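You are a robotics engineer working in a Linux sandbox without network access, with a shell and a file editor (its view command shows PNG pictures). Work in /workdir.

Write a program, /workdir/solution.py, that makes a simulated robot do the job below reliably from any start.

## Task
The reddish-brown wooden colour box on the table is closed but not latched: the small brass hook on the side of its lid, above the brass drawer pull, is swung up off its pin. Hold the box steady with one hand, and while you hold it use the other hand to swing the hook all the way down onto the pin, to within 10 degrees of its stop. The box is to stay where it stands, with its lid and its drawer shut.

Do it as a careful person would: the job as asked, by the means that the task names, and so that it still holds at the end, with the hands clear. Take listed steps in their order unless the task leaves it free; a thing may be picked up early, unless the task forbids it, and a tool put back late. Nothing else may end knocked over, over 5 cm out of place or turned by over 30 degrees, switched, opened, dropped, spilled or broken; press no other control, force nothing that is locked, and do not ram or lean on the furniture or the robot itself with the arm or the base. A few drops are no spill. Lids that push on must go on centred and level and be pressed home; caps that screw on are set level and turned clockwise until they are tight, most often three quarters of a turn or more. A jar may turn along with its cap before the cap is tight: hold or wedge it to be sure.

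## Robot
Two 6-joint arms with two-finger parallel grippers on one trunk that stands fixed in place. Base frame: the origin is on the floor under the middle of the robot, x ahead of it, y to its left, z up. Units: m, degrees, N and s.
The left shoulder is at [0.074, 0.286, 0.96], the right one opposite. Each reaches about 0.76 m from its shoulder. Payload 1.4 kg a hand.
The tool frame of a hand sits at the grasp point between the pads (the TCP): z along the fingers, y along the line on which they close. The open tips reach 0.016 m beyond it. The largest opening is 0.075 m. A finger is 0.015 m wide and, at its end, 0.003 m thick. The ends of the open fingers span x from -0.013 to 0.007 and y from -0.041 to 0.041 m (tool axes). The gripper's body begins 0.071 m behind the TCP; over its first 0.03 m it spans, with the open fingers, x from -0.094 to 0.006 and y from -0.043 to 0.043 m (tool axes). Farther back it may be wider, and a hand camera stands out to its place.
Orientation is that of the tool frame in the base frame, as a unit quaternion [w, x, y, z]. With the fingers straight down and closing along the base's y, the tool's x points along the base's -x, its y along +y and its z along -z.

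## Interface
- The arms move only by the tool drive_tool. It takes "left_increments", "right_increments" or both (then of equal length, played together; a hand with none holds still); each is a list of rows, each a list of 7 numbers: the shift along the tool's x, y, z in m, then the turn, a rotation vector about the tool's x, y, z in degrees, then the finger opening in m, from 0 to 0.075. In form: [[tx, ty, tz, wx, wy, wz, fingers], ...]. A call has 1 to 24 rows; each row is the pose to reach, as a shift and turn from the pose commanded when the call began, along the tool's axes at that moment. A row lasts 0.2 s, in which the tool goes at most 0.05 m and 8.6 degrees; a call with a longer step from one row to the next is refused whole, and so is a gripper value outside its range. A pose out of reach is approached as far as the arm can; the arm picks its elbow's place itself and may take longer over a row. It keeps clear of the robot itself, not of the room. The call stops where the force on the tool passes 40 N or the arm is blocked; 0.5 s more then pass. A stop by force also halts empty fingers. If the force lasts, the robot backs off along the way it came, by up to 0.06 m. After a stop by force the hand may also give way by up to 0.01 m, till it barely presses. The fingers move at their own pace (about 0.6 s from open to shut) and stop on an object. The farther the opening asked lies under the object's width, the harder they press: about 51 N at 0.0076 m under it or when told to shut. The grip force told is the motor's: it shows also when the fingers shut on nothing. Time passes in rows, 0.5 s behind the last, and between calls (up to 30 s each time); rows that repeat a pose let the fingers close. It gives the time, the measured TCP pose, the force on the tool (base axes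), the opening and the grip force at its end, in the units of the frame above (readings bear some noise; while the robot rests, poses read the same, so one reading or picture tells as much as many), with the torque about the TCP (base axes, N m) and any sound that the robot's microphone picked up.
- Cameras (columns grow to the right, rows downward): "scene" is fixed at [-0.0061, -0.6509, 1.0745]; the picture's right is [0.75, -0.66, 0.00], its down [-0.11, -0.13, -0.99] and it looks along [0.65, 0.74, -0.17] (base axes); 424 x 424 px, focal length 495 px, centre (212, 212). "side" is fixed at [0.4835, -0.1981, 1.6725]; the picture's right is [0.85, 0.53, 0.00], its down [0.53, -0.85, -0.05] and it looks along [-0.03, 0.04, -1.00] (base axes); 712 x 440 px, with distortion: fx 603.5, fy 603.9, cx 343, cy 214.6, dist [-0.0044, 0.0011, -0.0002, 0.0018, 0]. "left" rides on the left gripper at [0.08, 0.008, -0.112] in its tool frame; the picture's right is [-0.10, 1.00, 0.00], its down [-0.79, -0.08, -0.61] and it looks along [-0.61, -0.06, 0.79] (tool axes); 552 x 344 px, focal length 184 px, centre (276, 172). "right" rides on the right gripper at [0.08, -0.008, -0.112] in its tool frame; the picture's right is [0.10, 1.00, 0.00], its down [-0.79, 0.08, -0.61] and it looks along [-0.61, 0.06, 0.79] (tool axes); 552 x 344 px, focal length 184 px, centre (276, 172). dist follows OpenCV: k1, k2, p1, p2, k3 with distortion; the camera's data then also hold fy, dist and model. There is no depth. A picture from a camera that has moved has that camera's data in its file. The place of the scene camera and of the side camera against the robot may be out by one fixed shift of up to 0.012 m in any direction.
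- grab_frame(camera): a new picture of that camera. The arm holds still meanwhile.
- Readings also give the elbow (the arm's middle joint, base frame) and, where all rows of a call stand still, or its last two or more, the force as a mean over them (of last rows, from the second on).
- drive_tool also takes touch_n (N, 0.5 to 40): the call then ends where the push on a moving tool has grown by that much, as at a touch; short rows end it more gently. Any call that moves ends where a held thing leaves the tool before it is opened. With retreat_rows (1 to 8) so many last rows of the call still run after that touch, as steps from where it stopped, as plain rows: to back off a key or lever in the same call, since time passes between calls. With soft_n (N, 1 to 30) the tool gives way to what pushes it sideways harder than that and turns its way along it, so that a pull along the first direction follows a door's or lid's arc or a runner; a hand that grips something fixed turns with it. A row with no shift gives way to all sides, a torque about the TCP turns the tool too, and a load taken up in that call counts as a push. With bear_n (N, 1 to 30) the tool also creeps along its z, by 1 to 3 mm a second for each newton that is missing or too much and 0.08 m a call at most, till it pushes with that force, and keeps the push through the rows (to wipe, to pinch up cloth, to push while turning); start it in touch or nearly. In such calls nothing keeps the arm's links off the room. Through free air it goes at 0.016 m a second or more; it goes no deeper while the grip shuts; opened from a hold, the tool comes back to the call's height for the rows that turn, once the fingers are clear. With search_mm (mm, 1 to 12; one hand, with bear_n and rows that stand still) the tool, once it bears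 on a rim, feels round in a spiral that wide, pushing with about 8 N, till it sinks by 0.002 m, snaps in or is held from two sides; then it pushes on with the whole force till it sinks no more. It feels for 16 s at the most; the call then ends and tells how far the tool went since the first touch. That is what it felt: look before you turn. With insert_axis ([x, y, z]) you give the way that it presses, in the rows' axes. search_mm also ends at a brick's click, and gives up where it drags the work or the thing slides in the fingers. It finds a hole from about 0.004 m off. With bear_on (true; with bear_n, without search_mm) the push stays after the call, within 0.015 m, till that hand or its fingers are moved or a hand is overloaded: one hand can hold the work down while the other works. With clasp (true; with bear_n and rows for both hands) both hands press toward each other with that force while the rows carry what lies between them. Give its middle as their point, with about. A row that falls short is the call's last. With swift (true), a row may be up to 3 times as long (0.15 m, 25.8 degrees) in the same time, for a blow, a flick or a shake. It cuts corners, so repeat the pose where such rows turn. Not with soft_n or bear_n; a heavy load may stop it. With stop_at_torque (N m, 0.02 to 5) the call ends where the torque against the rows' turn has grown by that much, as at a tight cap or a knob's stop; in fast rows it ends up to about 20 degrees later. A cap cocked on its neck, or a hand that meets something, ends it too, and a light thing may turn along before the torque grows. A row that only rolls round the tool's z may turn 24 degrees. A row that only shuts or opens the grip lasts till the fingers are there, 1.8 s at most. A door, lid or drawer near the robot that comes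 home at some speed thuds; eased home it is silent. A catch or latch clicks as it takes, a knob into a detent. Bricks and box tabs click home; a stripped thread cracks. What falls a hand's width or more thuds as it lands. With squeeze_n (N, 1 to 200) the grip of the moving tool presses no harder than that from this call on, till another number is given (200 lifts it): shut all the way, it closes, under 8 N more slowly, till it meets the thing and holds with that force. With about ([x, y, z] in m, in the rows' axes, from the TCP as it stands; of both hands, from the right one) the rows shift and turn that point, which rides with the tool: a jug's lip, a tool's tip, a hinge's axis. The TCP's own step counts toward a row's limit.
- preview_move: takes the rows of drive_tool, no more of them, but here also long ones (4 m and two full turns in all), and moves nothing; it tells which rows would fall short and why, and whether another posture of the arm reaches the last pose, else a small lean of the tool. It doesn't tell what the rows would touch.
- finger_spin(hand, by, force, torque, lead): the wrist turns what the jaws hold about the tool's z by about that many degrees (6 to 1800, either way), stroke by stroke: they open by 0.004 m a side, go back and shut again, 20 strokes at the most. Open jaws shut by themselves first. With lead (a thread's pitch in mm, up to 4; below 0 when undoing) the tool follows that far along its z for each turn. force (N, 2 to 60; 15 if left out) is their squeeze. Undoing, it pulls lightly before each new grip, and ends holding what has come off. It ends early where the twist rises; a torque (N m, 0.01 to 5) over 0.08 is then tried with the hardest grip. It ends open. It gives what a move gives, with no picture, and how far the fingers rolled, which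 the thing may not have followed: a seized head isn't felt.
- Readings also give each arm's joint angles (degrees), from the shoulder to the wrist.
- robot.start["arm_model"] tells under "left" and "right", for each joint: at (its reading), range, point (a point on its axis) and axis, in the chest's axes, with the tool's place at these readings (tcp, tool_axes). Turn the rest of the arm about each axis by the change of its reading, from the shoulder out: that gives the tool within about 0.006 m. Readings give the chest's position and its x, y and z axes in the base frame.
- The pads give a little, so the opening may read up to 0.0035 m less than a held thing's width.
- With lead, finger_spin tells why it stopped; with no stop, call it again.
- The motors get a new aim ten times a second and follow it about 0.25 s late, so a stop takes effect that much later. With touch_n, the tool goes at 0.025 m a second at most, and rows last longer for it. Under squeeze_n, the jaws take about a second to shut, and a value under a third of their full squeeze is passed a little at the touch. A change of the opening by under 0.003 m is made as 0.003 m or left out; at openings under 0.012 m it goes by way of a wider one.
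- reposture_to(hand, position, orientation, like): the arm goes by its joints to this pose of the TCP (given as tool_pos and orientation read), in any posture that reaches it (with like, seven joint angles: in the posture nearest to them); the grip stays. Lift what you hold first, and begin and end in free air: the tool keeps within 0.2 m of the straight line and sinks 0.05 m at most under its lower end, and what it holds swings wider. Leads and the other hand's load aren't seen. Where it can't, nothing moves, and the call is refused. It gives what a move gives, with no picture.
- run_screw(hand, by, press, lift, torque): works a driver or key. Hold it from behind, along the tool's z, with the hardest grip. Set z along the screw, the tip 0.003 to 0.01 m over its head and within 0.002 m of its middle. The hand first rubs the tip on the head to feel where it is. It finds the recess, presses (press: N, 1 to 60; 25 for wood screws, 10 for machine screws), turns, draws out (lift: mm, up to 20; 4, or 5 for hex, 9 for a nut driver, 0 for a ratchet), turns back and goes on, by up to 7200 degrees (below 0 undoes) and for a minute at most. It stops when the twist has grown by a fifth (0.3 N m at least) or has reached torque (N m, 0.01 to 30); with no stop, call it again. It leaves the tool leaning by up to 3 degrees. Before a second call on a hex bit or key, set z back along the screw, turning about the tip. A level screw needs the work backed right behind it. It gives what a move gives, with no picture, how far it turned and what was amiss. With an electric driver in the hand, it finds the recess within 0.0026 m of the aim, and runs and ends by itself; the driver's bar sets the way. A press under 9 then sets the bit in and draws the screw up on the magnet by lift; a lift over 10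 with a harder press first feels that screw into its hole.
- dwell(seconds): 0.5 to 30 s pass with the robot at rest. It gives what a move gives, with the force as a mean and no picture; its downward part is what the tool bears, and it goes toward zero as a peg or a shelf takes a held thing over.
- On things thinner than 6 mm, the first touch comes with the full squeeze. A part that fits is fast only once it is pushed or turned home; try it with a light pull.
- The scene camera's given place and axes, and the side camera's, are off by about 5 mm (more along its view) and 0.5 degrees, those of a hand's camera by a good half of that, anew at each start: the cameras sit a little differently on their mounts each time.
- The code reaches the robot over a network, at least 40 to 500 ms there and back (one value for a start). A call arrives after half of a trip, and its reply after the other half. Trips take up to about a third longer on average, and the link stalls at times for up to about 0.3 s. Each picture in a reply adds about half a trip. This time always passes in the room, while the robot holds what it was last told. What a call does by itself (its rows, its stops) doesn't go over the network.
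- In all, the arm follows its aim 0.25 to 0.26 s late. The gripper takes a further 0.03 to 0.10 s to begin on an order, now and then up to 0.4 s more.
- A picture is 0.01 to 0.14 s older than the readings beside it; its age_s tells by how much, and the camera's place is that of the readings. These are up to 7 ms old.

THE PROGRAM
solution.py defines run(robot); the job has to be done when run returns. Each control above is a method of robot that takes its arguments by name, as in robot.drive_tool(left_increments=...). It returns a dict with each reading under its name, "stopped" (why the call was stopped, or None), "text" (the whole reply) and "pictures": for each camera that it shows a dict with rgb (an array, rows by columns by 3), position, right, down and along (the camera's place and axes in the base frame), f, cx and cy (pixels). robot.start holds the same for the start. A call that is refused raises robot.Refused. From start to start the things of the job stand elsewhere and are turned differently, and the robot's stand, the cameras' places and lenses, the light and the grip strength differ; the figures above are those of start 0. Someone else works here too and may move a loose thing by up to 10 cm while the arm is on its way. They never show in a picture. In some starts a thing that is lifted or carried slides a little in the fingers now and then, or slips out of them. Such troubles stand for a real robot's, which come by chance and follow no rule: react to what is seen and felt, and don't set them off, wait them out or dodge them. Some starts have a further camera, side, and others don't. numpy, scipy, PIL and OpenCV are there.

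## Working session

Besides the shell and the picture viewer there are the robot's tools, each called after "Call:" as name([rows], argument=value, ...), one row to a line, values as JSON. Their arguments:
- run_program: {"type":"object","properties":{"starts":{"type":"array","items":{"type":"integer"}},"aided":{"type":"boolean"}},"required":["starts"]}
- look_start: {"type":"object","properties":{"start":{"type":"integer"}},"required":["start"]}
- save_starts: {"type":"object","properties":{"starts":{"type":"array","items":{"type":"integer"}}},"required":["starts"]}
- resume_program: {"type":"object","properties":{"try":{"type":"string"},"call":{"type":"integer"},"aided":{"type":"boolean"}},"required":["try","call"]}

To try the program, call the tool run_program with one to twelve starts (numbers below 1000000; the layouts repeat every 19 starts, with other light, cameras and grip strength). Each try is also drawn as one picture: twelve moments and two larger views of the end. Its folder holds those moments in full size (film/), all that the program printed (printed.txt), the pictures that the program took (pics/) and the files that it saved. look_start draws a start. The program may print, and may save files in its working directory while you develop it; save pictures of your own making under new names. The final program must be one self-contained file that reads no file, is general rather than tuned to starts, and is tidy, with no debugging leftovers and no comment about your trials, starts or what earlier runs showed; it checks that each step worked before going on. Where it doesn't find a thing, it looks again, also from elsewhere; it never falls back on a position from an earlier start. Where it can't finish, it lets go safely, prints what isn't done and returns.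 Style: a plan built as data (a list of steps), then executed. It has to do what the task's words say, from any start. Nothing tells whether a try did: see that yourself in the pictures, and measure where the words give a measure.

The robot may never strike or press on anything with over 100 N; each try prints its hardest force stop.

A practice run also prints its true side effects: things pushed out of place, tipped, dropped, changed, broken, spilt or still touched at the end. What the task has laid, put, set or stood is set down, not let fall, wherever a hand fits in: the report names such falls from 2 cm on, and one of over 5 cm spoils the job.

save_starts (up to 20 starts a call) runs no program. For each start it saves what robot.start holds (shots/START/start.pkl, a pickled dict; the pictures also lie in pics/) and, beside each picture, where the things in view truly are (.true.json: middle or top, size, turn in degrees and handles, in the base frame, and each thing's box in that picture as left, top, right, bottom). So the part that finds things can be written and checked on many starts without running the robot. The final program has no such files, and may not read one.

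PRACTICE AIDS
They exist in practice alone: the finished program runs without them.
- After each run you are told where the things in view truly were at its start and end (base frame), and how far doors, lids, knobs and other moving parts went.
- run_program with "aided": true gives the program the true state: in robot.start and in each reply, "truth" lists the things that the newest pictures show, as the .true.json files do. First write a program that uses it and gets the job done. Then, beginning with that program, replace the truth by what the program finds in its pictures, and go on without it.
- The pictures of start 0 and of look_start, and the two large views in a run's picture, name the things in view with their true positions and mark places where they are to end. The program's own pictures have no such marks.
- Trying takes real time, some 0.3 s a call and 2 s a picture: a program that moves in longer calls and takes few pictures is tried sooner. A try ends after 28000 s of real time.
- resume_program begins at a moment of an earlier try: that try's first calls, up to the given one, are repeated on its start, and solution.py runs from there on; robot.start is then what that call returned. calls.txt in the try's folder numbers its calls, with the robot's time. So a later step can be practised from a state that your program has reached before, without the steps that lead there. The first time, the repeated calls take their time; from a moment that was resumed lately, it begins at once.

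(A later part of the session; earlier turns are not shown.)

```bash
cd /workdir; cat src/a_geom.py src/b_view.py
```

```text
import copy
import itertools
from collections import namedtuple
from functools import partial

import cv2
import numpy as np
from scipy.ndimage import minimum_filter1d
from scipy.spatial.transform import Rotation

MM = 1e-3
X, Y, Z = np.eye(3)
HANDS = ("left", "right")

# ---------------------------------------------------------------- the box
# Box frame: origin under its middle, x to the right of someone who faces the hook, y to the back, z up.
HALF = np.array([103.5, 75.0]) * MM
TOP = 77.5 * MM
FACE = -HALF[1]
SEAMS = [58 * MM, 73 * MM]
DRAWER_SEAM = 30 * MM
PLATE = np.array([22, 11, 0]) * MM
PULL_HEIGHT = 13 * MM
TABLE = 0.76  # usual height of a table; the pictures correct it
PIVOT = np.array([10 * MM, FACE, 66 * MM])
# Balls (x, y, z, radius) from the pivot: the hook at its stop, as shank and thumb tab; its boss and the pin.
HOOK = np.vstack([np.linspace((-0.3, -2, -4.5, 1.1), (-1.0, -2, -17.6, 1.1), 8),
                  np.linspace((-2.2, -3, -18.6, 1.5), (-5.5, -6, -21.5, 1.5), 4)]) * MM
HOOK_FLANK = np.array([[3.2, 0, 0]] * 8 + [[2.4, 0, -2.7]] * 4) * MM
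STUDS = np.array([[0, -4.4, 0, 2.6], [1.5, -3.8, -16.5, 2.2]]) * MM

# ---------------------------------------------------------------- the hand
OPEN = 0.075
SHUT = -0.0026  # shut pads squash each other
# Sections through a finger in the tool frame: z, x of its sloping side, x of its flat side, y of its inner and of its
# outer side, counted from the pad.
FINGER = np.array([[16, -3, 5, 0.2, 2.8], [6, -13, 7, 0.2, 3.8], [-7, -26, 7, 0.9, 5.6], [-20, -38, 7, 1.7, 9.7],
                   [-33, -51, 7, 2.8, 15.2], [-45, -70, 7, 3, 22], [-52, -94, 7, 3, 22], [-67, -94, 7, 3, 22]]) * MM
CAMERA_PLACE, CAMERA_PITCH = np.array([0.08, 0, -0.112]), 37.5
# Points on the gripper's body.
BODY = np.array(list(itertools.product((-94, -69, -44, -19, 7), (-43, -21, 0, 21, 43), (-67, -84, -101)))) * MM
# Balls that cover a finger (y counts from its pad) and the rest of the hand: x, y, z, radius.
FINGER_BALLS = np.array([[1, 1, 10, 8], [-7, 3, -5, 15], [-14, 8, -27, 23], [-12, 11, -52, 23], [-45, 11, -47, 24],
                         [-76, 11, -58, 21]]) * MM
PALM_BALLS = np.array([[-17, -21, -78, 28], [-17, 21, -78, 28], [-69, -21, -82, 30], [-69, 21, -82, 30]]) * MM
WRIST_BALLS = np.array([[-44, 0, -115, 35], [-44, 0, -160, 40], [5, 0, -117, 10], [25, 0, -117, 10],
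                        [45, 0, -117, 10], [80, 0, -113, 23]]) * MM


# ---------------------------------------------------------------- geometry
def unit(v):
    v = np.asarray(v, float)
    return v / np.linalg.norm(v, axis=-1, keepdims=True)


def turn(axis, degrees):
    """Rotation matrix (or a stack of them) about one axis."""
    K, angle = np.cross(np.eye(3), unit(axis)), np.radians(degrees)[..., None, None]
    return np.eye(3) + np.sin(angle) * K + (1 - np.cos(angle)) * (K @ K)


def rotate(R, v):
    return np.einsum("...ij,...j->...i", R, v)


def angle_about(axis, a, b):
    a, b = (v - np.multiply.outer(v @ axis, axis) for v in (a, b))
    return np.degrees(np.arctan2(np.cross(a, b) @ axis, np.sum(a * b, -1)))


def frame(R=np.eye(3), t=np.zeros(3)):
    """Homogeneous pose (or a stack of them)."""
    R, t = np.asarray(R, float), np.asarray(t, float)
    T = np.zeros(np.broadcast_shapes(R.shape[:-2], t.shape[:-1]) + (4, 4))
    T[..., :3, :3], T[..., :3, 3], T[..., 3, 3] = R, t, 1
    return T


def shifted(T, by):
    return frame(T[..., :3, :3], T[..., :3, 3] + by)


def place(T, points):
    """Points (n, 3) carried by a pose or by each pose of a stack."""
    return points @ np.swapaxes(T[..., :3, :3], -1, -2) + T[..., None, :3, 3]


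def nudge(step):
    """The pose for a shift (m) and a rotation vector (rad)."""
    return frame(Rotation.from_rotvec(step[..., 3:]).as_matrix(), step[..., :3])


def difference(A, B):
    """The shift and rotation vector that lead from pose A to pose B, in A's axes."""
    D = np.linalg.inv(A) @ B
    return np.concatenate([D[..., :3, 3], Rotation.from_matrix(D[..., :3, :3]).as_rotvec()], -1)


def grid(*axes):
    return np.array(list(itertools.product(*axes)), float)


def ramp(value, low, high):
    return np.clip((value - low) / (high - low), 0, 1)


def box_distance(points):
    """Signed distance from the box of points in its frame."""
    d = np.concatenate([np.abs(points[..., :2]) - HALF, points[..., 2:3] - TOP], -1)
    return np.linalg.norm(np.maximum(d, 0), axis=-1) + np.minimum(d.max(-1), 0)


def finger_points(side, opening, depths):
    """The four corners of a finger's sections at these tool z."""
    far, near, inner, outer = (np.interp(-depths, -FINGER[:, 0], FINGER[:, k]) for k in (1, 2, 3, 4))
    corners = [np.stack([x, side * (opening / 2 + y), depths], -1) for x in (far, near) for y in (inner, outer)]
    return np.stack(corners, 1).reshape(-1, 3)


def hand_balls(opening):
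    one = FINGER_BALLS + [0, opening / 2, 0, 0]
    return np.vstack([one, one * [1, -1, 1, 1], PALM_BALLS, WRIST_BALLS])


def ball_gap(a, b):
    """Least gap between two sets of balls (or stacks of such sets)."""
    apart = np.linalg.norm(a[..., :, None, :3] - b[..., None, :, :3], axis=-1)
    return (apart - a[..., :, None, 3] - b[..., None, :, 3]).min((-1, -2))


def room_gap(balls, box):
    """Least gap between balls and the box, the table, or low things that may lie farther off on it."""
    p = (balls[..., :3] - box[:3, 3]) @ box[:3, :3]
    distance = box_distance(p)
    return (np.minimum(distance, p[..., 2] - 0.04 * ramp(distance, 0.08, 0.2)) - balls[..., 3]).min(-1)


class Kinematics:
    """One arm: a base joint, three parallel joints and two wrist joints whose axes meet."""
    JOINTS = [0, 1, 3, 4, 5, 6]

    def __init__(self, start, hand):
        model, chest = start["arm_model"][hand], frame(np.transpose(start["chest axes"]), start["chest position"])
        self.at, self.range, points, axes = (np.array(model[k])[self.JOINTS] for k in ("at", "range", "point", "axis"))
        self.points, self.axes = place(chest, points), unit(axes @ chest[:3, :3].T)
        self.tool = chest @ frame(Rotation.from_matrix(np.transpose(model["tool_axes"])).as_matrix(), model["tcp"])
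        self.wrist = self.points[5] + self.axes[5] * ((self.points[4] - self.points[5]) @ self.axes[5])

    def forward(self, q):
        """The tool's pose and a point on each joint."""
        T, joints = frame(t=np.zeros(q.shape[:-1] + (3,))), []
        for i, (point, axis) in enumerate(zip(self.points, self.axes)):
            joints.append(place(T, point[None])[..., 0, :])
            R = turn(axis, q[..., i] - self.at[i])
            T = T @ frame(R, point - R @ point)
        return T @ self.tool, joints

    def inverse(self, T):
        """Joint angles, the degrees left to the nearest joint limit and the reach left (m)."""
        p, ax, pitch_axis = self.points, self.axes, self.axes[1]
        G = T @ np.linalg.inv(self.tool)
        wrist = place(G, self.wrist[None])[..., 0, :]
        base = angle_about(ax[0], self.wrist - p[0], wrist - p[0])
        back = turn(ax[0], -base)
        R, wrist = back @ G[..., :3, :3], p[0] + rotate(back, wrist - p[0])
        pitch = angle_about(pitch_axis, ax[5], R @ ax[5])
        upper, fore = p[2] - p[1], p[3] - p[2]
        span = wrist - turn(pitch_axis, pitch) @ (self.wrist - p[3]) - p[1]
        a, b, c = (np.linalg.norm(v, axis=-1) for v in (upper, fore, span))
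        bend = np.degrees(np.arccos(np.clip((c * c - a * a - b * b) / (2 * a * b), -1, 1)))
        elbow = bend - angle_about(pitch_axis, upper, fore)
        shoulder = angle_about(pitch_axis, upper + turn(pitch_axis, elbow) @ fore, span)
        R = turn(pitch_axis, -pitch) @ R
        yaw = angle_about(ax[4], ax[5], R @ ax[5])
        roll = angle_about(ax[5], ax[4], turn(ax[4], -yaw) @ R @ ax[4])
        middle = self.range.mean(1)
        q = self.at + np.stack([base, shoulder, elbow, pitch - shoulder - elbow, yaw, roll], -1)
        q = (q - middle + 180) % 360 - 180 + middle
        return q, np.minimum(q - self.range[:, 0], self.range[:, 1] - q).min(-1), a + b - c

    def balls(self, q, opening):
        """Balls that cover the hand and the arm."""
        T, j = self.forward(q)
        hand = hand_balls(opening)
        links = [j[4], j[3]] + [a + (b - a) * s for a, b in ((j[2], j[3]), (j[1], j[2])) for s in (0.2, 0.4, 0.6, 0.8)]
        centres = np.concatenate([place(T, hand[:, :3]), np.stack(links + [j[2]], -2)], -2)
        radii = np.r_[hand[:, 3], 0.042, 0.05, np.full(9, 0.045)]
        return np.concatenate([centres, np.broadcast_to(radii[:, None], centres.shape[:-1] + (1,))], -1)


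# ---------------------------------------------------------------- pictures
class View:
    """One picture with its camera. Pixels that the robot covers are not used."""

    def __init__(self, name, picture):
        self.name, self.rgb = name, np.asarray(picture["rgb"], np.float32)
        axes = np.stack([picture[k] for k in ("right", "down", "along")], 1)
        self.pose = frame(Rotation.from_matrix(axes).as_matrix(), picture["position"])
        self.focal = np.array([picture["f"], picture.get("fy", picture["f"])], float)
        self.centre = np.array([picture["cx"], picture["cy"]], float) - 0.5
        self.dist = np.array(picture.get("dist", np.zeros(5)), float)
        self.free = np.ones(self.rgb.shape[:2], np.float32)
        self.joints = self.mount = self.opening = None  # of the hand that carries the camera, as read

    def project(self, points):
        """Pixels of points in the camera's frame; those behind it land far outside."""
        depth = points[..., 2:3]
        p = np.clip(points[..., :2] / np.maximum(depth, 1e-3), -4, 4)
        if self.dist.any():
            k1, k2, p1, p2, k3 = self.dist
            r2 = np.minimum((p * p).sum(-1, keepdims=True), 1)
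            p = p * (1 + r2 * (k1 + r2 * (k2 + r2 * k3)) + 2 * p @ [[p2], [p1]]) + r2 * [p2, p1]
        return np.where(depth > 1e-3, p * self.focal + self.centre, -1e4)

    @staticmethod
    def sample(image, pixels):
        """The image's values at these pixels, zero outside."""
        flat = np.asarray(pixels, np.float32).reshape(-1, 2)
        rows = np.pad(flat, ((0, -len(flat) % 1024), (0, 0))).reshape(-1, 1024, 2)
        values = cv2.remap(image, rows, None, cv2.INTER_LINEAR).reshape(-1, *image.shape[2:])
        return values[:len(flat)].reshape(pixels.shape[:-1] + image.shape[2:])

    def cover(self, points, margin):
        """Rules out the hull of points in the camera's frame."""
        points = points[points[:, 2] > 0.01]
        if len(points) > 2:
            hull = cv2.convexHull(np.round(self.project(points)).astype(np.int32))
            cv2.fillConvexPoly(self.free, hull, 0)
            cv2.polylines(self.free, [hull], True, 0, 2 * margin)

    def cover_balls(self, pose, balls):
        """Rules out balls, for a camera with this pose in their frame."""
        shell = unit(grid(*[(-1, -0.4, 0.4, 1)] * 3))
        for centre, radius in zip(place(np.linalg.inv(pose), balls[:, :3]), balls[:, 3]):
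            self.cover(centre + radius * shell, 2)

    def cover_own_hand(self, tool):
        """Rules out the hand that carries the camera; tool is its pose in the camera's frame."""
        for side in (-1, 1):
            for depths in zip(FINGER[:-1, 0], FINGER[1:, 0]):
                self.cover(place(tool, finger_points(side, self.opening, np.array(depths))), 3)
        self.cover(place(tool, grid((-0.1, 0.01), (-0.06, 0.06), (-0.06, -0.13))), 3)


def redness(rgb):
    """High on the box's wood, lower on brass, on the table and on all else."""
    return np.log((rgb[..., 0] + 6) / (rgb[..., 1] + 6))


# ---------------------------------------------------------------- fitting lines to a picture
OUTLINE, CREASE, SEAM, BRASS, DARK = range(5)


def box_lines(eye, front_known=True):
    """The lines of the box that show from this point of its frame: ends, a direction away from the wood, kind."""
    size, middle = np.r_[HALF, TOP / 2], TOP / 2 * Z
    faces = np.array([X, Y, -X, -Y, Z, -Z])
    facing = np.sum(unit(eye - middle - faces * size) * faces, 1)

    def line(centre, half, out, kind):
        return centre - half, centre + half, out, kind

    lines = []
    for i, j in itertools.permutations(range(6), 2):
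        if facing[i] > 0 and faces[i] @ faces[j] == 0 and not (facing[j] > 0 and j < i):
            corner, kind = faces[i] + faces[j], CREASE if facing[j] > 0 else OUTLINE
            lines.append(line(middle + corner * size, (1 - abs(corner)) * size, faces[j], kind))
    for i, face in enumerate(faces[:4]):
        along = faces[(i + 1) % 4]
        if facing[i] > 0.15:
            heights = SEAMS + ([DRAWER_SEAM] if front_known and face[1] < 0 else [])
            lines += [line(face * size + z * Z, 0.95 * along * size, Z, SEAM) for z in heights]
        if facing[4] > 0.2:
            lines.append(line(TOP * Z + face * PLATE, along * PLATE, -face, BRASS))
    return lines


def finger_lines(opening):
    """The outlines of the open fingers as the hand's camera sees them, in the tool frame."""
    lines = []
    for side in (-1, 1):
        corners = finger_points(side, opening, FINGER[:5, 0]).reshape(-1, 4, 3)
        for edge, out in ((corners[:, 3], side * Y), (corners[:, 0], -side * Y), (corners[0, 2:], Z)):
            lines += [(p, q, out, DARK) for p, q in zip(edge, edge[1:])]
    return lines


def edge_pieces(view, pose, lines):
    """The lines of a thing with this pose in the camera's frame, cut into short pieces."""
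    share = np.linspace(0, 1, 100)
    ends = np.array([line[:2] for line in lines]).reshape(-1, 2, 3)
    pixels = view.project(place(pose, np.c_[1 - share, share] @ ends))
    inside = ((pixels > 1) & (pixels < np.array(view.free.shape[::-1]) - 2)).all(-1)
    pieces = []
    for (p, q, out, kind), path, seen in zip(lines, pixels, inside):
        run = np.hypot(*(path[seen] - path[seen][:1]).T)
        length, trim = (5, 0.3) if kind == DARK else (16, 2)
        if len(run) and run[-1] > 0.4 * length:
            count = max(1, round(run[-1] / length))
            cuts = trim + np.arange(count + 1) * (run[-1] - 2 * trim) / count
            points = p + np.interp(cuts, run, share[seen])[:, None] * (q - p)
            pieces += [(a, b, out, kind) for a, b in zip(points, points[1:])]
    return [np.array(column) for column in zip(*pieces)]


def edge_evidence(profiles, kinds):
    """How much each place along colour profiles (half-pixel steps, inside first) looks like its kind of line."""
    def at(values, shift):
        return values[:, np.clip(np.arange(values.shape[1]) + shift, 0, values.shape[1] - 1)]

    light, red = profiles.sum(-1) / 3 + 10, redness(profiles)
    step = np.linalg.norm(at(profiles, 1) - at(profiles, -1), axis=-1) / np.mean([at(light, k) for k in (-4, 4)], 0)
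    drop = np.mean([at(red, -k) - at(red, k) for k in (3, 5, 7)], 0)
    valley = np.minimum(at(light, -3), at(light, 3)) / light - 1
    rise = at(light, 4) / at(light, -3)
    return np.choose(kinds[:, None], [step * (0.15 + ramp(drop, 0.05, 0.3)) / 0.15,
                                      step / 0.3,
                                      np.maximum(valley, 0) / 0.12,
                                      step * ramp(drop, 0.05, 0.2) / 0.15,
                                      step * ramp(rise, 1.1, 1.6) * ramp(at(light, -3), 110, 70) / 0.4])


def measure_edges(view, pose, lines, reach):
    """For each piece of line: how it moves in the picture with the pose, how far off it is seen, and how surely."""
    found = edge_pieces(view, pose, [line for line in lines if reach < 4 or line[3] not in (CREASE, SEAM)])
    if not found:
        return np.zeros((0, 6)), np.zeros(0), np.zeros(0)
    a, b, out, kinds = found
    middle = (a + b) / 2
    first, last, centre, outside = (view.project(place(pose, p)) for p in (a, b, middle, middle + 1e-4 * out))
    normal = unit((last - first) @ [[0, 1], [-1, 0]])
    normal *= np.where((normal * (outside - centre)).sum(1, keepdims=True) < 0, -1, 1)
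    moved = view.project(place(pose @ nudge(1e-5 * np.eye(6)), middle))
    slope = np.einsum("kni,ni->nk", moved - centre, normal) / 1e-5
    offsets = np.arange(-round(5 * reach + 8), round(5 * reach + 8) + 1) / 2
    pixels = (np.linspace(first, last, 8)[:, :, None] + offsets[:, None] * normal[:, None]).astype(np.float32)
    usable = minimum_filter1d(view.sample(view.free, pixels).min(0), 5) > 0.99
    evidence = edge_evidence(view.sample(view.rgb, pixels).mean(0), kinds) * usable
    peak = (evidence >= np.roll(evidence, 1, 1)) & (evidence > np.roll(evidence, -1, 1))
    odds = peak * np.minimum(evidence, 2) ** 2 * np.exp(-0.5 * (offsets / reach) ** 2)
    rows, best = np.arange(len(a)), np.clip(odds.argmax(1), 1, len(offsets) - 2)
    before, top, after = (evidence[rows, best + k] for k in (-1, 0, 1))
    seen = offsets[best] + np.clip((after - before) / (4 * (2 * top - before - after) + 1e-9), -0.25, 0.25)
    trust = odds[rows, best] / (odds.sum(1) + 0.25)
    keep = usable[:, len(offsets) // 2]
    return slope[keep], seen[keep], trust[keep]


Fit = namedtuple("Fit", "pose information hits pieces cost")


def fit_lines(view, lines_from, guess, spread, reach, start=np.zeros(6)):
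    """The pose of a thing in the camera's frame that lays its lines on the picture's.

    spread is the covariance of the guess, for a shift and turn in the thing's own axes."""
    pose, firmness = guess @ nudge(start), np.linalg.inv(spread)
    for reach in np.r_[np.geomspace(reach, 1.0, 3 + round(2.5 * np.log(reach))), 1.0]:
        slope, seen, trust = measure_edges(view, pose, lines_from(np.linalg.inv(pose)[:3, 3]), reach)
        pull, step, noise = difference(pose, guess), np.zeros(6), max(0.5, reach / 3)
        for _ in range(4):
            weight = trust / (noise ** 2 + (seen - slope @ step) ** 2)
            information = (slope.T * weight) @ slope
            step = np.linalg.solve(firmness + information, firmness @ pull + slope.T @ (weight * seen))
        pose = pose @ nudge(step)
    hits = np.sum((trust > 0.4) & (abs(seen - slope @ step) < 1))
    return Fit(pose, information, hits, len(seen), (pull - step) @ firmness @ (pull - step))


def spread_about(point, shift, degrees):
    """Covariance of a pose that may be shifted by that much and turned by that much about a point of its frame."""
    lever = np.eye(6)
    lever[:3, 3:] = np.cross(point, np.eye(3)).T
    return lever @ np.diag(np.r_[shift * np.ones(3), np.radians(degrees) * np.ones(3)] ** 2) @ lever.T
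```

```bash
cd /workdir; cat src/c_belief.py src/d_rig.py
```

```text
# ---------------------------------------------------------------- what is known
class Belief:
    """A Kalman filter over the box's place, the errors of the joint readings and those of the cameras' places."""
    BOX = slice(0, 4)
    JOINTS = {"left": slice(4, 10), "right": slice(10, 16)}
    CAMERA = {"left": slice(16, 22), "right": slice(22, 28), "scene": slice(28, 34), "side": slice(34, 40)}

    def __init__(self, kinematics):
        self.kinematics, self.x = kinematics, np.zeros(40)
        joints = [0.6, 0.8, 1.0, 2.2, 2.2, 2.8]
        carried = np.r_[0.002, 0.002, 0.003, np.radians([0.35] * 3)]
        fixed = np.r_[0.008, 0.008, 0.012, np.radians([0.6] * 3)]
        self.P = np.diag(np.r_[0, 0, 0.01, 0, joints, joints, carried, carried, fixed, fixed] ** 2)
        self.x[2] = TABLE

    def box(self, x=None):
        x = self.x if x is None else x
        return frame(turn(Z, x[..., 3]), x[..., :3])

    def offset(self, hand):
        """True joint angles less those that are read."""
        return self.x[self.JOINTS[hand]]

    def put_box(self, x, y, yaw):
        """Forgets where the box stood, and takes this rough place instead."""
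        k = [0, 1, 3]
        self.x[k], self.P[k, :], self.P[:, k] = (x, y, yaw), 0, 0
        self.P[k, k] = np.square([0.015, 0.015, 6])

    def turn_box_round(self):
        self.x[3] += 180

    def loosen(self, slot, by):
        self.P[slot, slot] += np.diag(np.square(by))

    def camera(self, view, x):
        """The true pose of a picture's camera."""
        pose = view.pose @ nudge(x[..., self.CAMERA[view.name]])
        if view.name in HANDS:
            forward = self.kinematics[view.name].forward
            true = forward(view.joints + x[..., self.JOINTS[view.name]])[0]
            pose = true @ np.linalg.inv(forward(view.joints)[0]) @ pose
        return pose

    def box_in(self, view, x=None):
        x = self.x if x is None else x
        return np.linalg.inv(self.camera(view, x)) @ self.box(x)

    def tool_in(self, view, x=None):
        x = self.x if x is None else x
        return np.linalg.inv(view.mount @ nudge(x[..., self.CAMERA[view.name]]))

    def expect(self, model, view):
        """The pose that a model gives, and its slope with the state."""
        pose = model(view)
        return pose, difference(pose, model(view, self.x + 1e-5 * np.eye(40))).T / 1e-5

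    def absorb(self, model, view, fit, slack):
        """Takes in a fitted pose; slack is the covariance of what the model leaves out."""
        information = np.linalg.solve(np.eye(6) + fit.information @ slack, fit.information)
        prior = self.x
        for _ in range(3):
            pose, H = self.expect(model, view)
            gain = self.P @ H.T @ np.linalg.solve(np.eye(6) + information @ H @ self.P @ H.T, information)
            self.x = prior + gain @ (difference(pose, fit.pose) + H @ (self.x - prior))
        self.P = self.P - gain @ H @ self.P
        self.P = (self.P + self.P.T) / 2

    def see_fingers(self, view):
        """Finds where a hand's camera sits from the outlines of its open fingers."""
        pose, H = self.expect(self.tool_in, view)
        slack = spread_about(np.zeros(3), 0.0003, 0.1)
        fit = fit_lines(view, lambda eye: finger_lines(view.opening), pose, H @ self.P @ H.T + slack, 5)
        if fit.hits > 0.55 * fit.pieces:
            self.absorb(self.tool_in, view, fit, slack)

    def see_box(self, view, front_known):
        """Fits the box to a picture and takes the fit in if it is good. Gives the numbers of lines met and sought."""
        pose, H = self.expect(self.box_in, view)
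        slack = spread_about(np.zeros(3), 0.0002, 0.1)
        spread = H @ self.P @ H.T + slack
        lines_from = partial(box_lines, front_known=front_known)
        slope = measure_edges(view, pose, lines_from(np.linalg.inv(pose)[:3, 3]), 1)[0]
        if len(slope) < 16:
            return 0, 0
        doubt = np.sqrt(np.mean(np.sum(slope @ spread * slope, 1)))
        best = fit_lines(view, lines_from, pose, spread, np.clip(1.5 * doubt, 2, 20))
        for start in np.random.default_rng(0).normal(size=(8 if doubt > 2 else 0, 6)) @ np.linalg.cholesky(spread).T:
            if best.hits > 0.75 * best.pieces and best.cost < 15:
                break
            other = fit_lines(view, lines_from, pose, spread, np.clip(doubt, 2, 10), start)
            best = max(best, other, key=lambda fit: fit.hits - 0.25 * fit.pieces - 0.3 * fit.cost)
        if best.hits < max(10, 0.48 * best.pieces) or best.cost > 40:
            return 0, best.pieces
        self.absorb(self.box_in, view, best, slack)
        return best.hits, best.pieces

    def wood_score(self, view, boxes):
        """For each of these places of the box: how much redder the picture is inside its outline than just outside."""
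        size = np.r_[HALF, TOP / 2]
        shell = grid((-1, -0.5, 0, 0.5, 1), (-1, 0, 1), (-1, 1))
        inner = shell * (size - 0.012) + TOP / 2 * Z
        outer = shell[abs(shell[:, :2]).max(1) == 1] * (size + [0.015, 0.015, 0]) + TOP / 2 * Z
        poses = np.linalg.inv(self.camera(view, self.x)) @ boxes
        eye = np.linalg.inv(poses)[:, None, :3, 3] - TOP / 2 * Z
        ends = [(sign * (size + 0.004) - eye) / (outer - TOP / 2 * Z - eye + 1e-9) for sign in (-1, 1)]
        beside = np.minimum(*ends).max(-1) > np.maximum(*ends).min(-1)
        smooth = cv2.GaussianBlur(view.rgb, (0, 0), 2)
        known = view.free * (smooth.min(-1) < 235) * (smooth.max(-1) > 25)
        wood = (ramp(redness(smooth), 0.35, 0.65) - 0.5) * known
        inside, outside = (view.sample(wood, view.project(place(poses, p))) for p in (inner, outer))
        return inside.mean(1) - (np.maximum(outside, -0.3) * beside).sum(1) / (beside.sum(1) + 1)

    def likely_places(self, views, count=3):
        """The places (x, y, yaw) on the table that look most like the box."""
        def scores(places):
            boxes = frame(turn(Z, places[:, 2]), np.c_[places[:, :2], np.full(len(places), self.x[2])])
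            return sum(self.wood_score(view, boxes) * (0.4 if view.name in HANDS else 1) for view in views)

        places = grid(np.arange(0.3, 1.0, 0.03), np.arange(-0.6, 0.61, 0.03), range(0, 180, 20))
        score, found = scores(places), []
        for _ in range(count):
            best = places[score.argmax()]
            near = np.linalg.norm(places[:, :2] - best[:2], axis=1) < 0.05
            score[near & (abs((places[:, 2] - best[2] + 90) % 180 - 90) < 30)] = -np.inf
            for yaw in (0, 90):
                around = best + [0, 0, yaw] + grid(range(-4, 5), range(-4, 5), range(-4, 5)) * [0.01, 0.01, 5]
                found.append(around[scores(around).argmax()])
        return found

    def pull_evidence(self, view):
        """Positive where a picture shows the drawer's pull on the side taken for the front, negative for the back."""
        evidence = 0
        for sign in (1, -1):
            pose = self.box_in(view) @ frame(turn(Z, 90 - 90 * sign))
            eye = np.linalg.inv(pose)[:3, 3] - [0, FACE, PULL_HEIGHT]
            area = -unit(eye)[1] * (view.focal[0] * MM / np.linalg.norm(eye)) ** 2
            plate, wood = (view.project(place(pose, grid(xs, [0], (-5, -2, 1, 4)) * MM + [0, FACE, PULL_HEIGHT]))
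                           for xs in ((-12, -10, -8, 8, 10, 12), (-50, -44, -38, 38, 44, 50)))
            if unit(eye)[1] < -0.3 and min(view.sample(view.free, p).min() for p in (plate, wood)) > 0.99:
                drop = np.subtract(*(np.median(redness(view.sample(view.rgb, p))) for p in (wood, plate)))
                evidence += sign * np.clip((drop - 0.11) / 0.08, -1, 1) * min(1, area / 0.1)
        return evidence

    def hook_angle(self, view):
        """The hook's angle from its stop and how clearly the picture shows it there (0 if not at all)."""
        pose, angles = self.box_in(view), np.arange(-6, 96)
        red = redness(view.rgb)
        around = view.project(place(pose, PIVOT + grid(range(-28, 12, 2), [0], range(-26, 9, 2)) * MM))
        if view.sample(view.free, around).min() < 0.99:
            return None, 0.0
        brass = np.clip(np.median(view.sample(red, around)) - red, -0.1, 0.3).astype(np.float32)
        pivots = PIVOT + grid(np.arange(-5, 5.1, 0.5), [0], np.arange(-1.5, 1.6, 0.5)) * MM
        shifts = view.project(place(pose, pivots)) - view.project(place(pose, PIVOT[None]))

        def contrast(on, beside):
            inner, outer = (view.sample(brass, view.project(place(pose, p))[..., None, :] + shifts)
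                            for p in (on, beside))
            return inner.mean(-2) - outer.mean(-2)

        ring = turn(Y, np.arange(0, 360, 45)) @ X
        studs = contrast(*(np.vstack([PIVOT + stud[:3] + (k * stud[3] + more) * ring for stud in STUDS])
                           for k, more in ((0.5, 0), (1, 0.002))))
        flanks = np.vstack([HOOK[:, :3] + side * HOOK_FLANK for side in (-1, 1)])
        swung = frame(turn(Y, angles), PIVOT)
        hook = contrast(place(swung, HOOK[:, :3]), place(swung, flanks))
        k, shift = np.unravel_index((hook + studs).argmax(), hook.shape)
        rival = hook[abs(angles - angles[k]) > 20, shift].max()
        return angles[k], max(0.0, min(hook[k, shift] - rival, 2 * studs[shift]))


# ---------------------------------------------------------------- the robot
class Setback(Exception):
    """A step didn't work; the message says why."""


class BoxMoved(Setback):
    pass


def other(hand):
    return HANDS[1 - HANDS.index(hand)]


class Rig:
    """The robot with its readings: moves the arms by their true joint angles and keeps the belief up to date."""
    # Degrees by which the command has to lead each joint against its friction, backward and forward.
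    FRICTION = np.array([[-0.25, -1.0, -0.55, -0.5, -0.45, -0.35], [0.25, 0.7, 0.55, 0.5, 0.45, 0.35]])
    # How far that lead may grow when something holds the hand back.
    EXTRA_LEAD = np.array([0.5, 0.7, 0.7, 2.0, 2.0, 0.5])
    ROOM, APART = 0.03, 0.03

    def __init__(self, robot):
        self.robot, self.reading = robot, robot.start
        self.kinematics = {hand: Kinematics(robot.start, hand) for hand in HANDS}
        self.belief = Belief(self.kinematics)
        self.fixed_cameras = [name for name in ("side", "scene") if name in robot.start["pictures"]]
        self.front_known = False
        self.home = {hand: self.read_joints(hand) for hand in HANDS}
        self.aim = {hand: self.read_pose(hand) for hand in HANDS}
        self.aim_known = {hand: False for hand in HANDS}
        self.lead = {hand: self.FRICTION.copy() for hand in HANDS}
        self.opening = {hand: OPEN for hand in HANDS}
        self.rng = np.random.default_rng(0)

    # ---- where the arms are
    def read_pose(self, hand):
        w, x, y, z = self.reading[hand + "_orientation"]
        return frame(Rotation.from_quat([x, y, z, w]).as_matrix(), self.reading[hand + "_tool_pos"])

    def read_joints(self, hand):
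        return self.kinematics[hand].inverse(self.read_pose(hand))[0]

    def joints(self, hand):
        return self.read_joints(hand) + self.belief.offset(hand)

    def tool(self, hand):
        """The tool's true pose in the box's frame."""
        return np.linalg.inv(self.belief.box()) @ self.kinematics[hand].forward(self.joints(hand))[0]

    def balls(self, hand):
        return self.kinematics[hand].balls(self.joints(hand), self.opening[hand])

    def solve(self, hand, poses):
        """True joint angles for tool poses in the box's frame, with the degrees and the reach to spare."""
        arm = self.kinematics[hand]
        q, _, reach = arm.inverse(self.belief.box() @ poses)
        read = q - self.belief.offset(hand)
        return q, np.minimum(read - arm.range[:, 0], arm.range[:, 1] - read).min(-1), reach

    # ---- moving
    def drive(self, hand, poses, **options):
        """Commands these poses, as the robot reads them, row by row. Tells whether the call ran its course."""
        steps, before = difference(self.aim[hand], poses), self.read_joints(hand)
        rows = np.c_[steps[:, :3], np.degrees(steps[:, 3:]), np.full(len(steps), max(self.opening[hand], 0))]
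        self.reading = self.robot.drive_tool(**{hand + "_increments": rows.tolist()}, **options)
        done = not self.reading["stopped"] and not any("out of reach" in key for key in self.reading)
        self.aim[hand] = poses[-1] if done and not options else self.read_pose(hand)
        self.aim_known[hand] &= done and not options
        went = np.linalg.norm(self.read_joints(hand) - before)
        self.belief.loosen(Belief.JOINTS[hand], [0.2, 0.1, 0.1, 0.2, 0.2, 0.2] + went * np.repeat([0.004, 0.01], 3))
        return done

    def drive_joints(self, hand, corners, pace=1.0):
        """Commands straight lines in the joints' readings from the present aim through these corners."""
        arm = self.kinematics[hand]
        corners = np.vstack([arm.inverse(self.aim[hand])[0], corners])
        fine = np.vstack([np.linspace(a, b, 40, endpoint=False) for a, b in zip(corners, corners[1:])] + [corners[-1]])
        poses = arm.forward(fine)[0]
        steps = difference(poses[:-1], poses[1:])
        rows = np.maximum(np.linalg.norm(steps[:, :3], axis=1) / 0.03, np.linalg.norm(steps[:, 3:], axis=1) / 0.1)
        run = np.r_[0, np.cumsum(rows / pace + 1e-9)]
        ease = (1 - np.cos(np.linspace(0, np.pi, int(1.3 * run[-1]) + 3)[1:])) / 2
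        share = np.r_[(ease + np.linspace(0, 1, len(ease) + 1)[1:]) / 2, 1]
        poses = arm.forward(np.stack([np.interp(share * run[-1], run, column) for column in fine.T], 1))[0]
        return all(self.drive(hand, poses[k:k + 24]) for k in range(0, len(poses), 24))

    def regain_aim(self, hand):
        """Rows count from the pose last commanded; in free air this makes that pose a known one."""
        if not self.aim_known[hand]:
            pose, keys = self.read_pose(hand), (hand + "_tool_pos", hand + "_orientation", hand + "_joint angles")
            position, orientation, like = (np.asarray(self.reading[key], float).tolist() for key in keys)
            try:
                self.reading = self.robot.reposture_to(hand=hand, position=position, orientation=orientation, like=like)
            except self.robot.Refused:
                return
            self.aim[hand], self.aim_known[hand] = pose, True

    def route(self, hand, goal, opening):
        """Corners of a path in the joints that keeps clear of the box, the table and the other arm, or None."""
        arm, here, box, standing = self.kinematics[hand], self.joints(hand), self.belief.box(), self.balls(other(hand))

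        def clearance(q):
            balls = arm.balls(q, opening)
            return np.minimum(room_gap(balls, box) - self.ROOM, ball_gap(balls, standing) - self.APART)

        detours = self.rng.normal(size=(800, 2, 6)) * self.rng.uniform(0.05, 1, (800, 1, 1)) * [20, 25, 30, 30, 25, 35]
        detours[0] = 0
        vias = here + self.rng.uniform((0, 0.6), (0.4, 1), (800, 2))[..., None] * (goal - here) + detours
        vias[1:] = np.clip(vias[1:], arm.range[:, 0] + 8, arm.range[:, 1] - 8)
        vias[1:, :, 2] = np.maximum(vias[1:, :, 2], 25)
        paths = np.concatenate([np.tile(here, (800, 1, 1)), vias, np.tile(goal, (800, 1, 1))], 1)
        paths = paths[np.argsort((np.linalg.norm(np.diff(paths, axis=1) * [2, 2, 2, 1, 1, 0.5], axis=-1)).sum(1))]
        ends = [(end, clearance(end)) for end in (here, goal)]
        for batch in np.split(paths, np.r_[1, 10:800:20]):
            q = np.linspace(batch[:, :-1], batch[:, 1:], 16, axis=2).reshape(len(batch), -1, 6)
            least = np.min([np.minimum(0, gap + 0.0007 * abs(q - end).max(-1)) for end, gap in ends], 0)
            clear = (clearance(q) > least - 0.003).all(1)
            if clear.any():
                return batch[clear.argmax(), 1:]
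        return None

    def travel(self, hand, goal, opening=None):
        """Takes an arm through free air to these true joint angles."""
        opening = self.opening[hand] if opening is None else opening
        corners = self.route(hand, goal, max(opening, self.opening[hand]))
        if corners is None:
            raise Setback(f"no free way for the {hand} arm")
        self.regain_aim(hand)
        self.opening[hand], self.lead[hand] = opening, self.FRICTION.copy()
        last_leg = corners[-1] - corners[-2]
        corners[-1] += np.where(last_leg > 0, self.FRICTION[1], self.FRICTION[0]) * ramp(abs(last_leg), 0, 1.5)
        if not self.drive_joints(hand, corners - self.belief.offset(hand)):
            raise Setback(f"the {hand} arm was stopped on its way")

    def step(self, hand, pose):
        """A short move to a pose in the box's frame, each joint led by what its friction took the last time."""
        before, lead, joint = self.read_joints(hand), self.lead[hand], np.arange(6)
        goal = self.solve(hand, pose)[0] - self.belief.offset(hand)
        need = goal - before
        way, asked = (need > 0).astype(int), abs(need) > [0.05, 0.07, 0.08, 0.12, 0.12, 0.3]
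        aim = np.where(asked, goal + lead[way, joint], self.kinematics[hand].inverse(self.aim[hand])[0])
        if not self.drive_joints(hand, aim, pace=0.4):
            raise Setback(f"the {hand} arm was stopped near the box")
        after = self.read_joints(hand)
        slid = (after - before) * np.sign(need) > 0.06
        learnt = lead[way, joint] + np.where(slid, 0.5, 0.35) * np.clip(goal - after, -1, 1) * asked
        lead[way, joint] = np.clip(learnt, self.FRICTION[0] - self.EXTRA_LEAD, self.FRICTION[1] + self.EXTRA_LEAD)

    # ---- looking
    def view(self, name):
        """A new picture, with the robot in it ruled out."""
        view = View(name, self.robot.grab_frame(camera=name)["pictures"][name])
        if name in HANDS:
            view.joints, view.mount = self.read_joints(name), np.linalg.inv(self.read_pose(name)) @ view.pose
            view.opening = self.reading[name + "_gripper_width"]
            if view.opening > 0.07:
                self.belief.see_fingers(view)
            view.cover_own_hand(self.belief.tool_in(view))
        for hand in set(HANDS) - {name}:
            view.cover_balls(self.belief.camera(view, self.belief.x), self.balls(hand))
        return view

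    def try_place(self, views, rough=None):
        """A copy of the belief that has taken in the pictures, with the box where it was or at a rough new place."""
        belief = copy.deepcopy(self.belief)
        if rough is None:
            belief.loosen(Belief.BOX, [0.0007, 0.0007, 0, 0.2])
        else:
            belief.put_box(*rough[:2], belief.x[3] + (rough[2] - belief.x[3] + 90) % 180 - 90)
        counts = np.array([belief.see_box(view, self.front_known and rough is None) for view in views])
        return Sighting(belief, *counts.T)

    def search(self, views):
        """The best sighting of the box anywhere on the table, or None."""
        best = None
        for rough in self.belief.likely_places(views):
            sighting = self.try_place(views, rough)
            if sighting.share > 0.55 and (best is None or sighting.score > best.score):
                best = sighting
                if best.share > 0.7:
                    break
        return best

    def look(self, *cameras):
        """Updates the belief from new pictures; gives those that showed the box. Notices if the box was moved."""
        views = [self.view(name) for name in cameras]
        sighting = self.try_place(views)
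        if np.any((sighting.hits == 0) & (sighting.pieces > 24)):
            views = [self.view(name) for name in self.fixed_cameras if name not in cameras] + views
            sighting, elsewhere = self.try_place(views), self.search(views)
            if elsewhere and elsewhere.score > sighting.score + 10:
                change = elsewhere.belief.x[:4] - self.belief.x[:4]
                self.belief = elsewhere.belief
                if np.linalg.norm(change[:2]) > 0.012 or abs(change[3]) > 4:
                    raise BoxMoved("the box has been moved")
                sighting = elsewhere
        self.belief = sighting.belief
        return {view.name: view for view, hits in zip(views, sighting.hits) if hits}


class Sighting(namedtuple("Sighting", "belief hits pieces")):
    """For each picture: how many pieces of the box's lines were met, and how many were sought."""

    @property
    def share(self):
        return self.hits.sum() / (self.pieces.sum() + 8)

    @property
    def score(self):
        return self.hits.sum() - 0.4 * self.pieces.sum()
```

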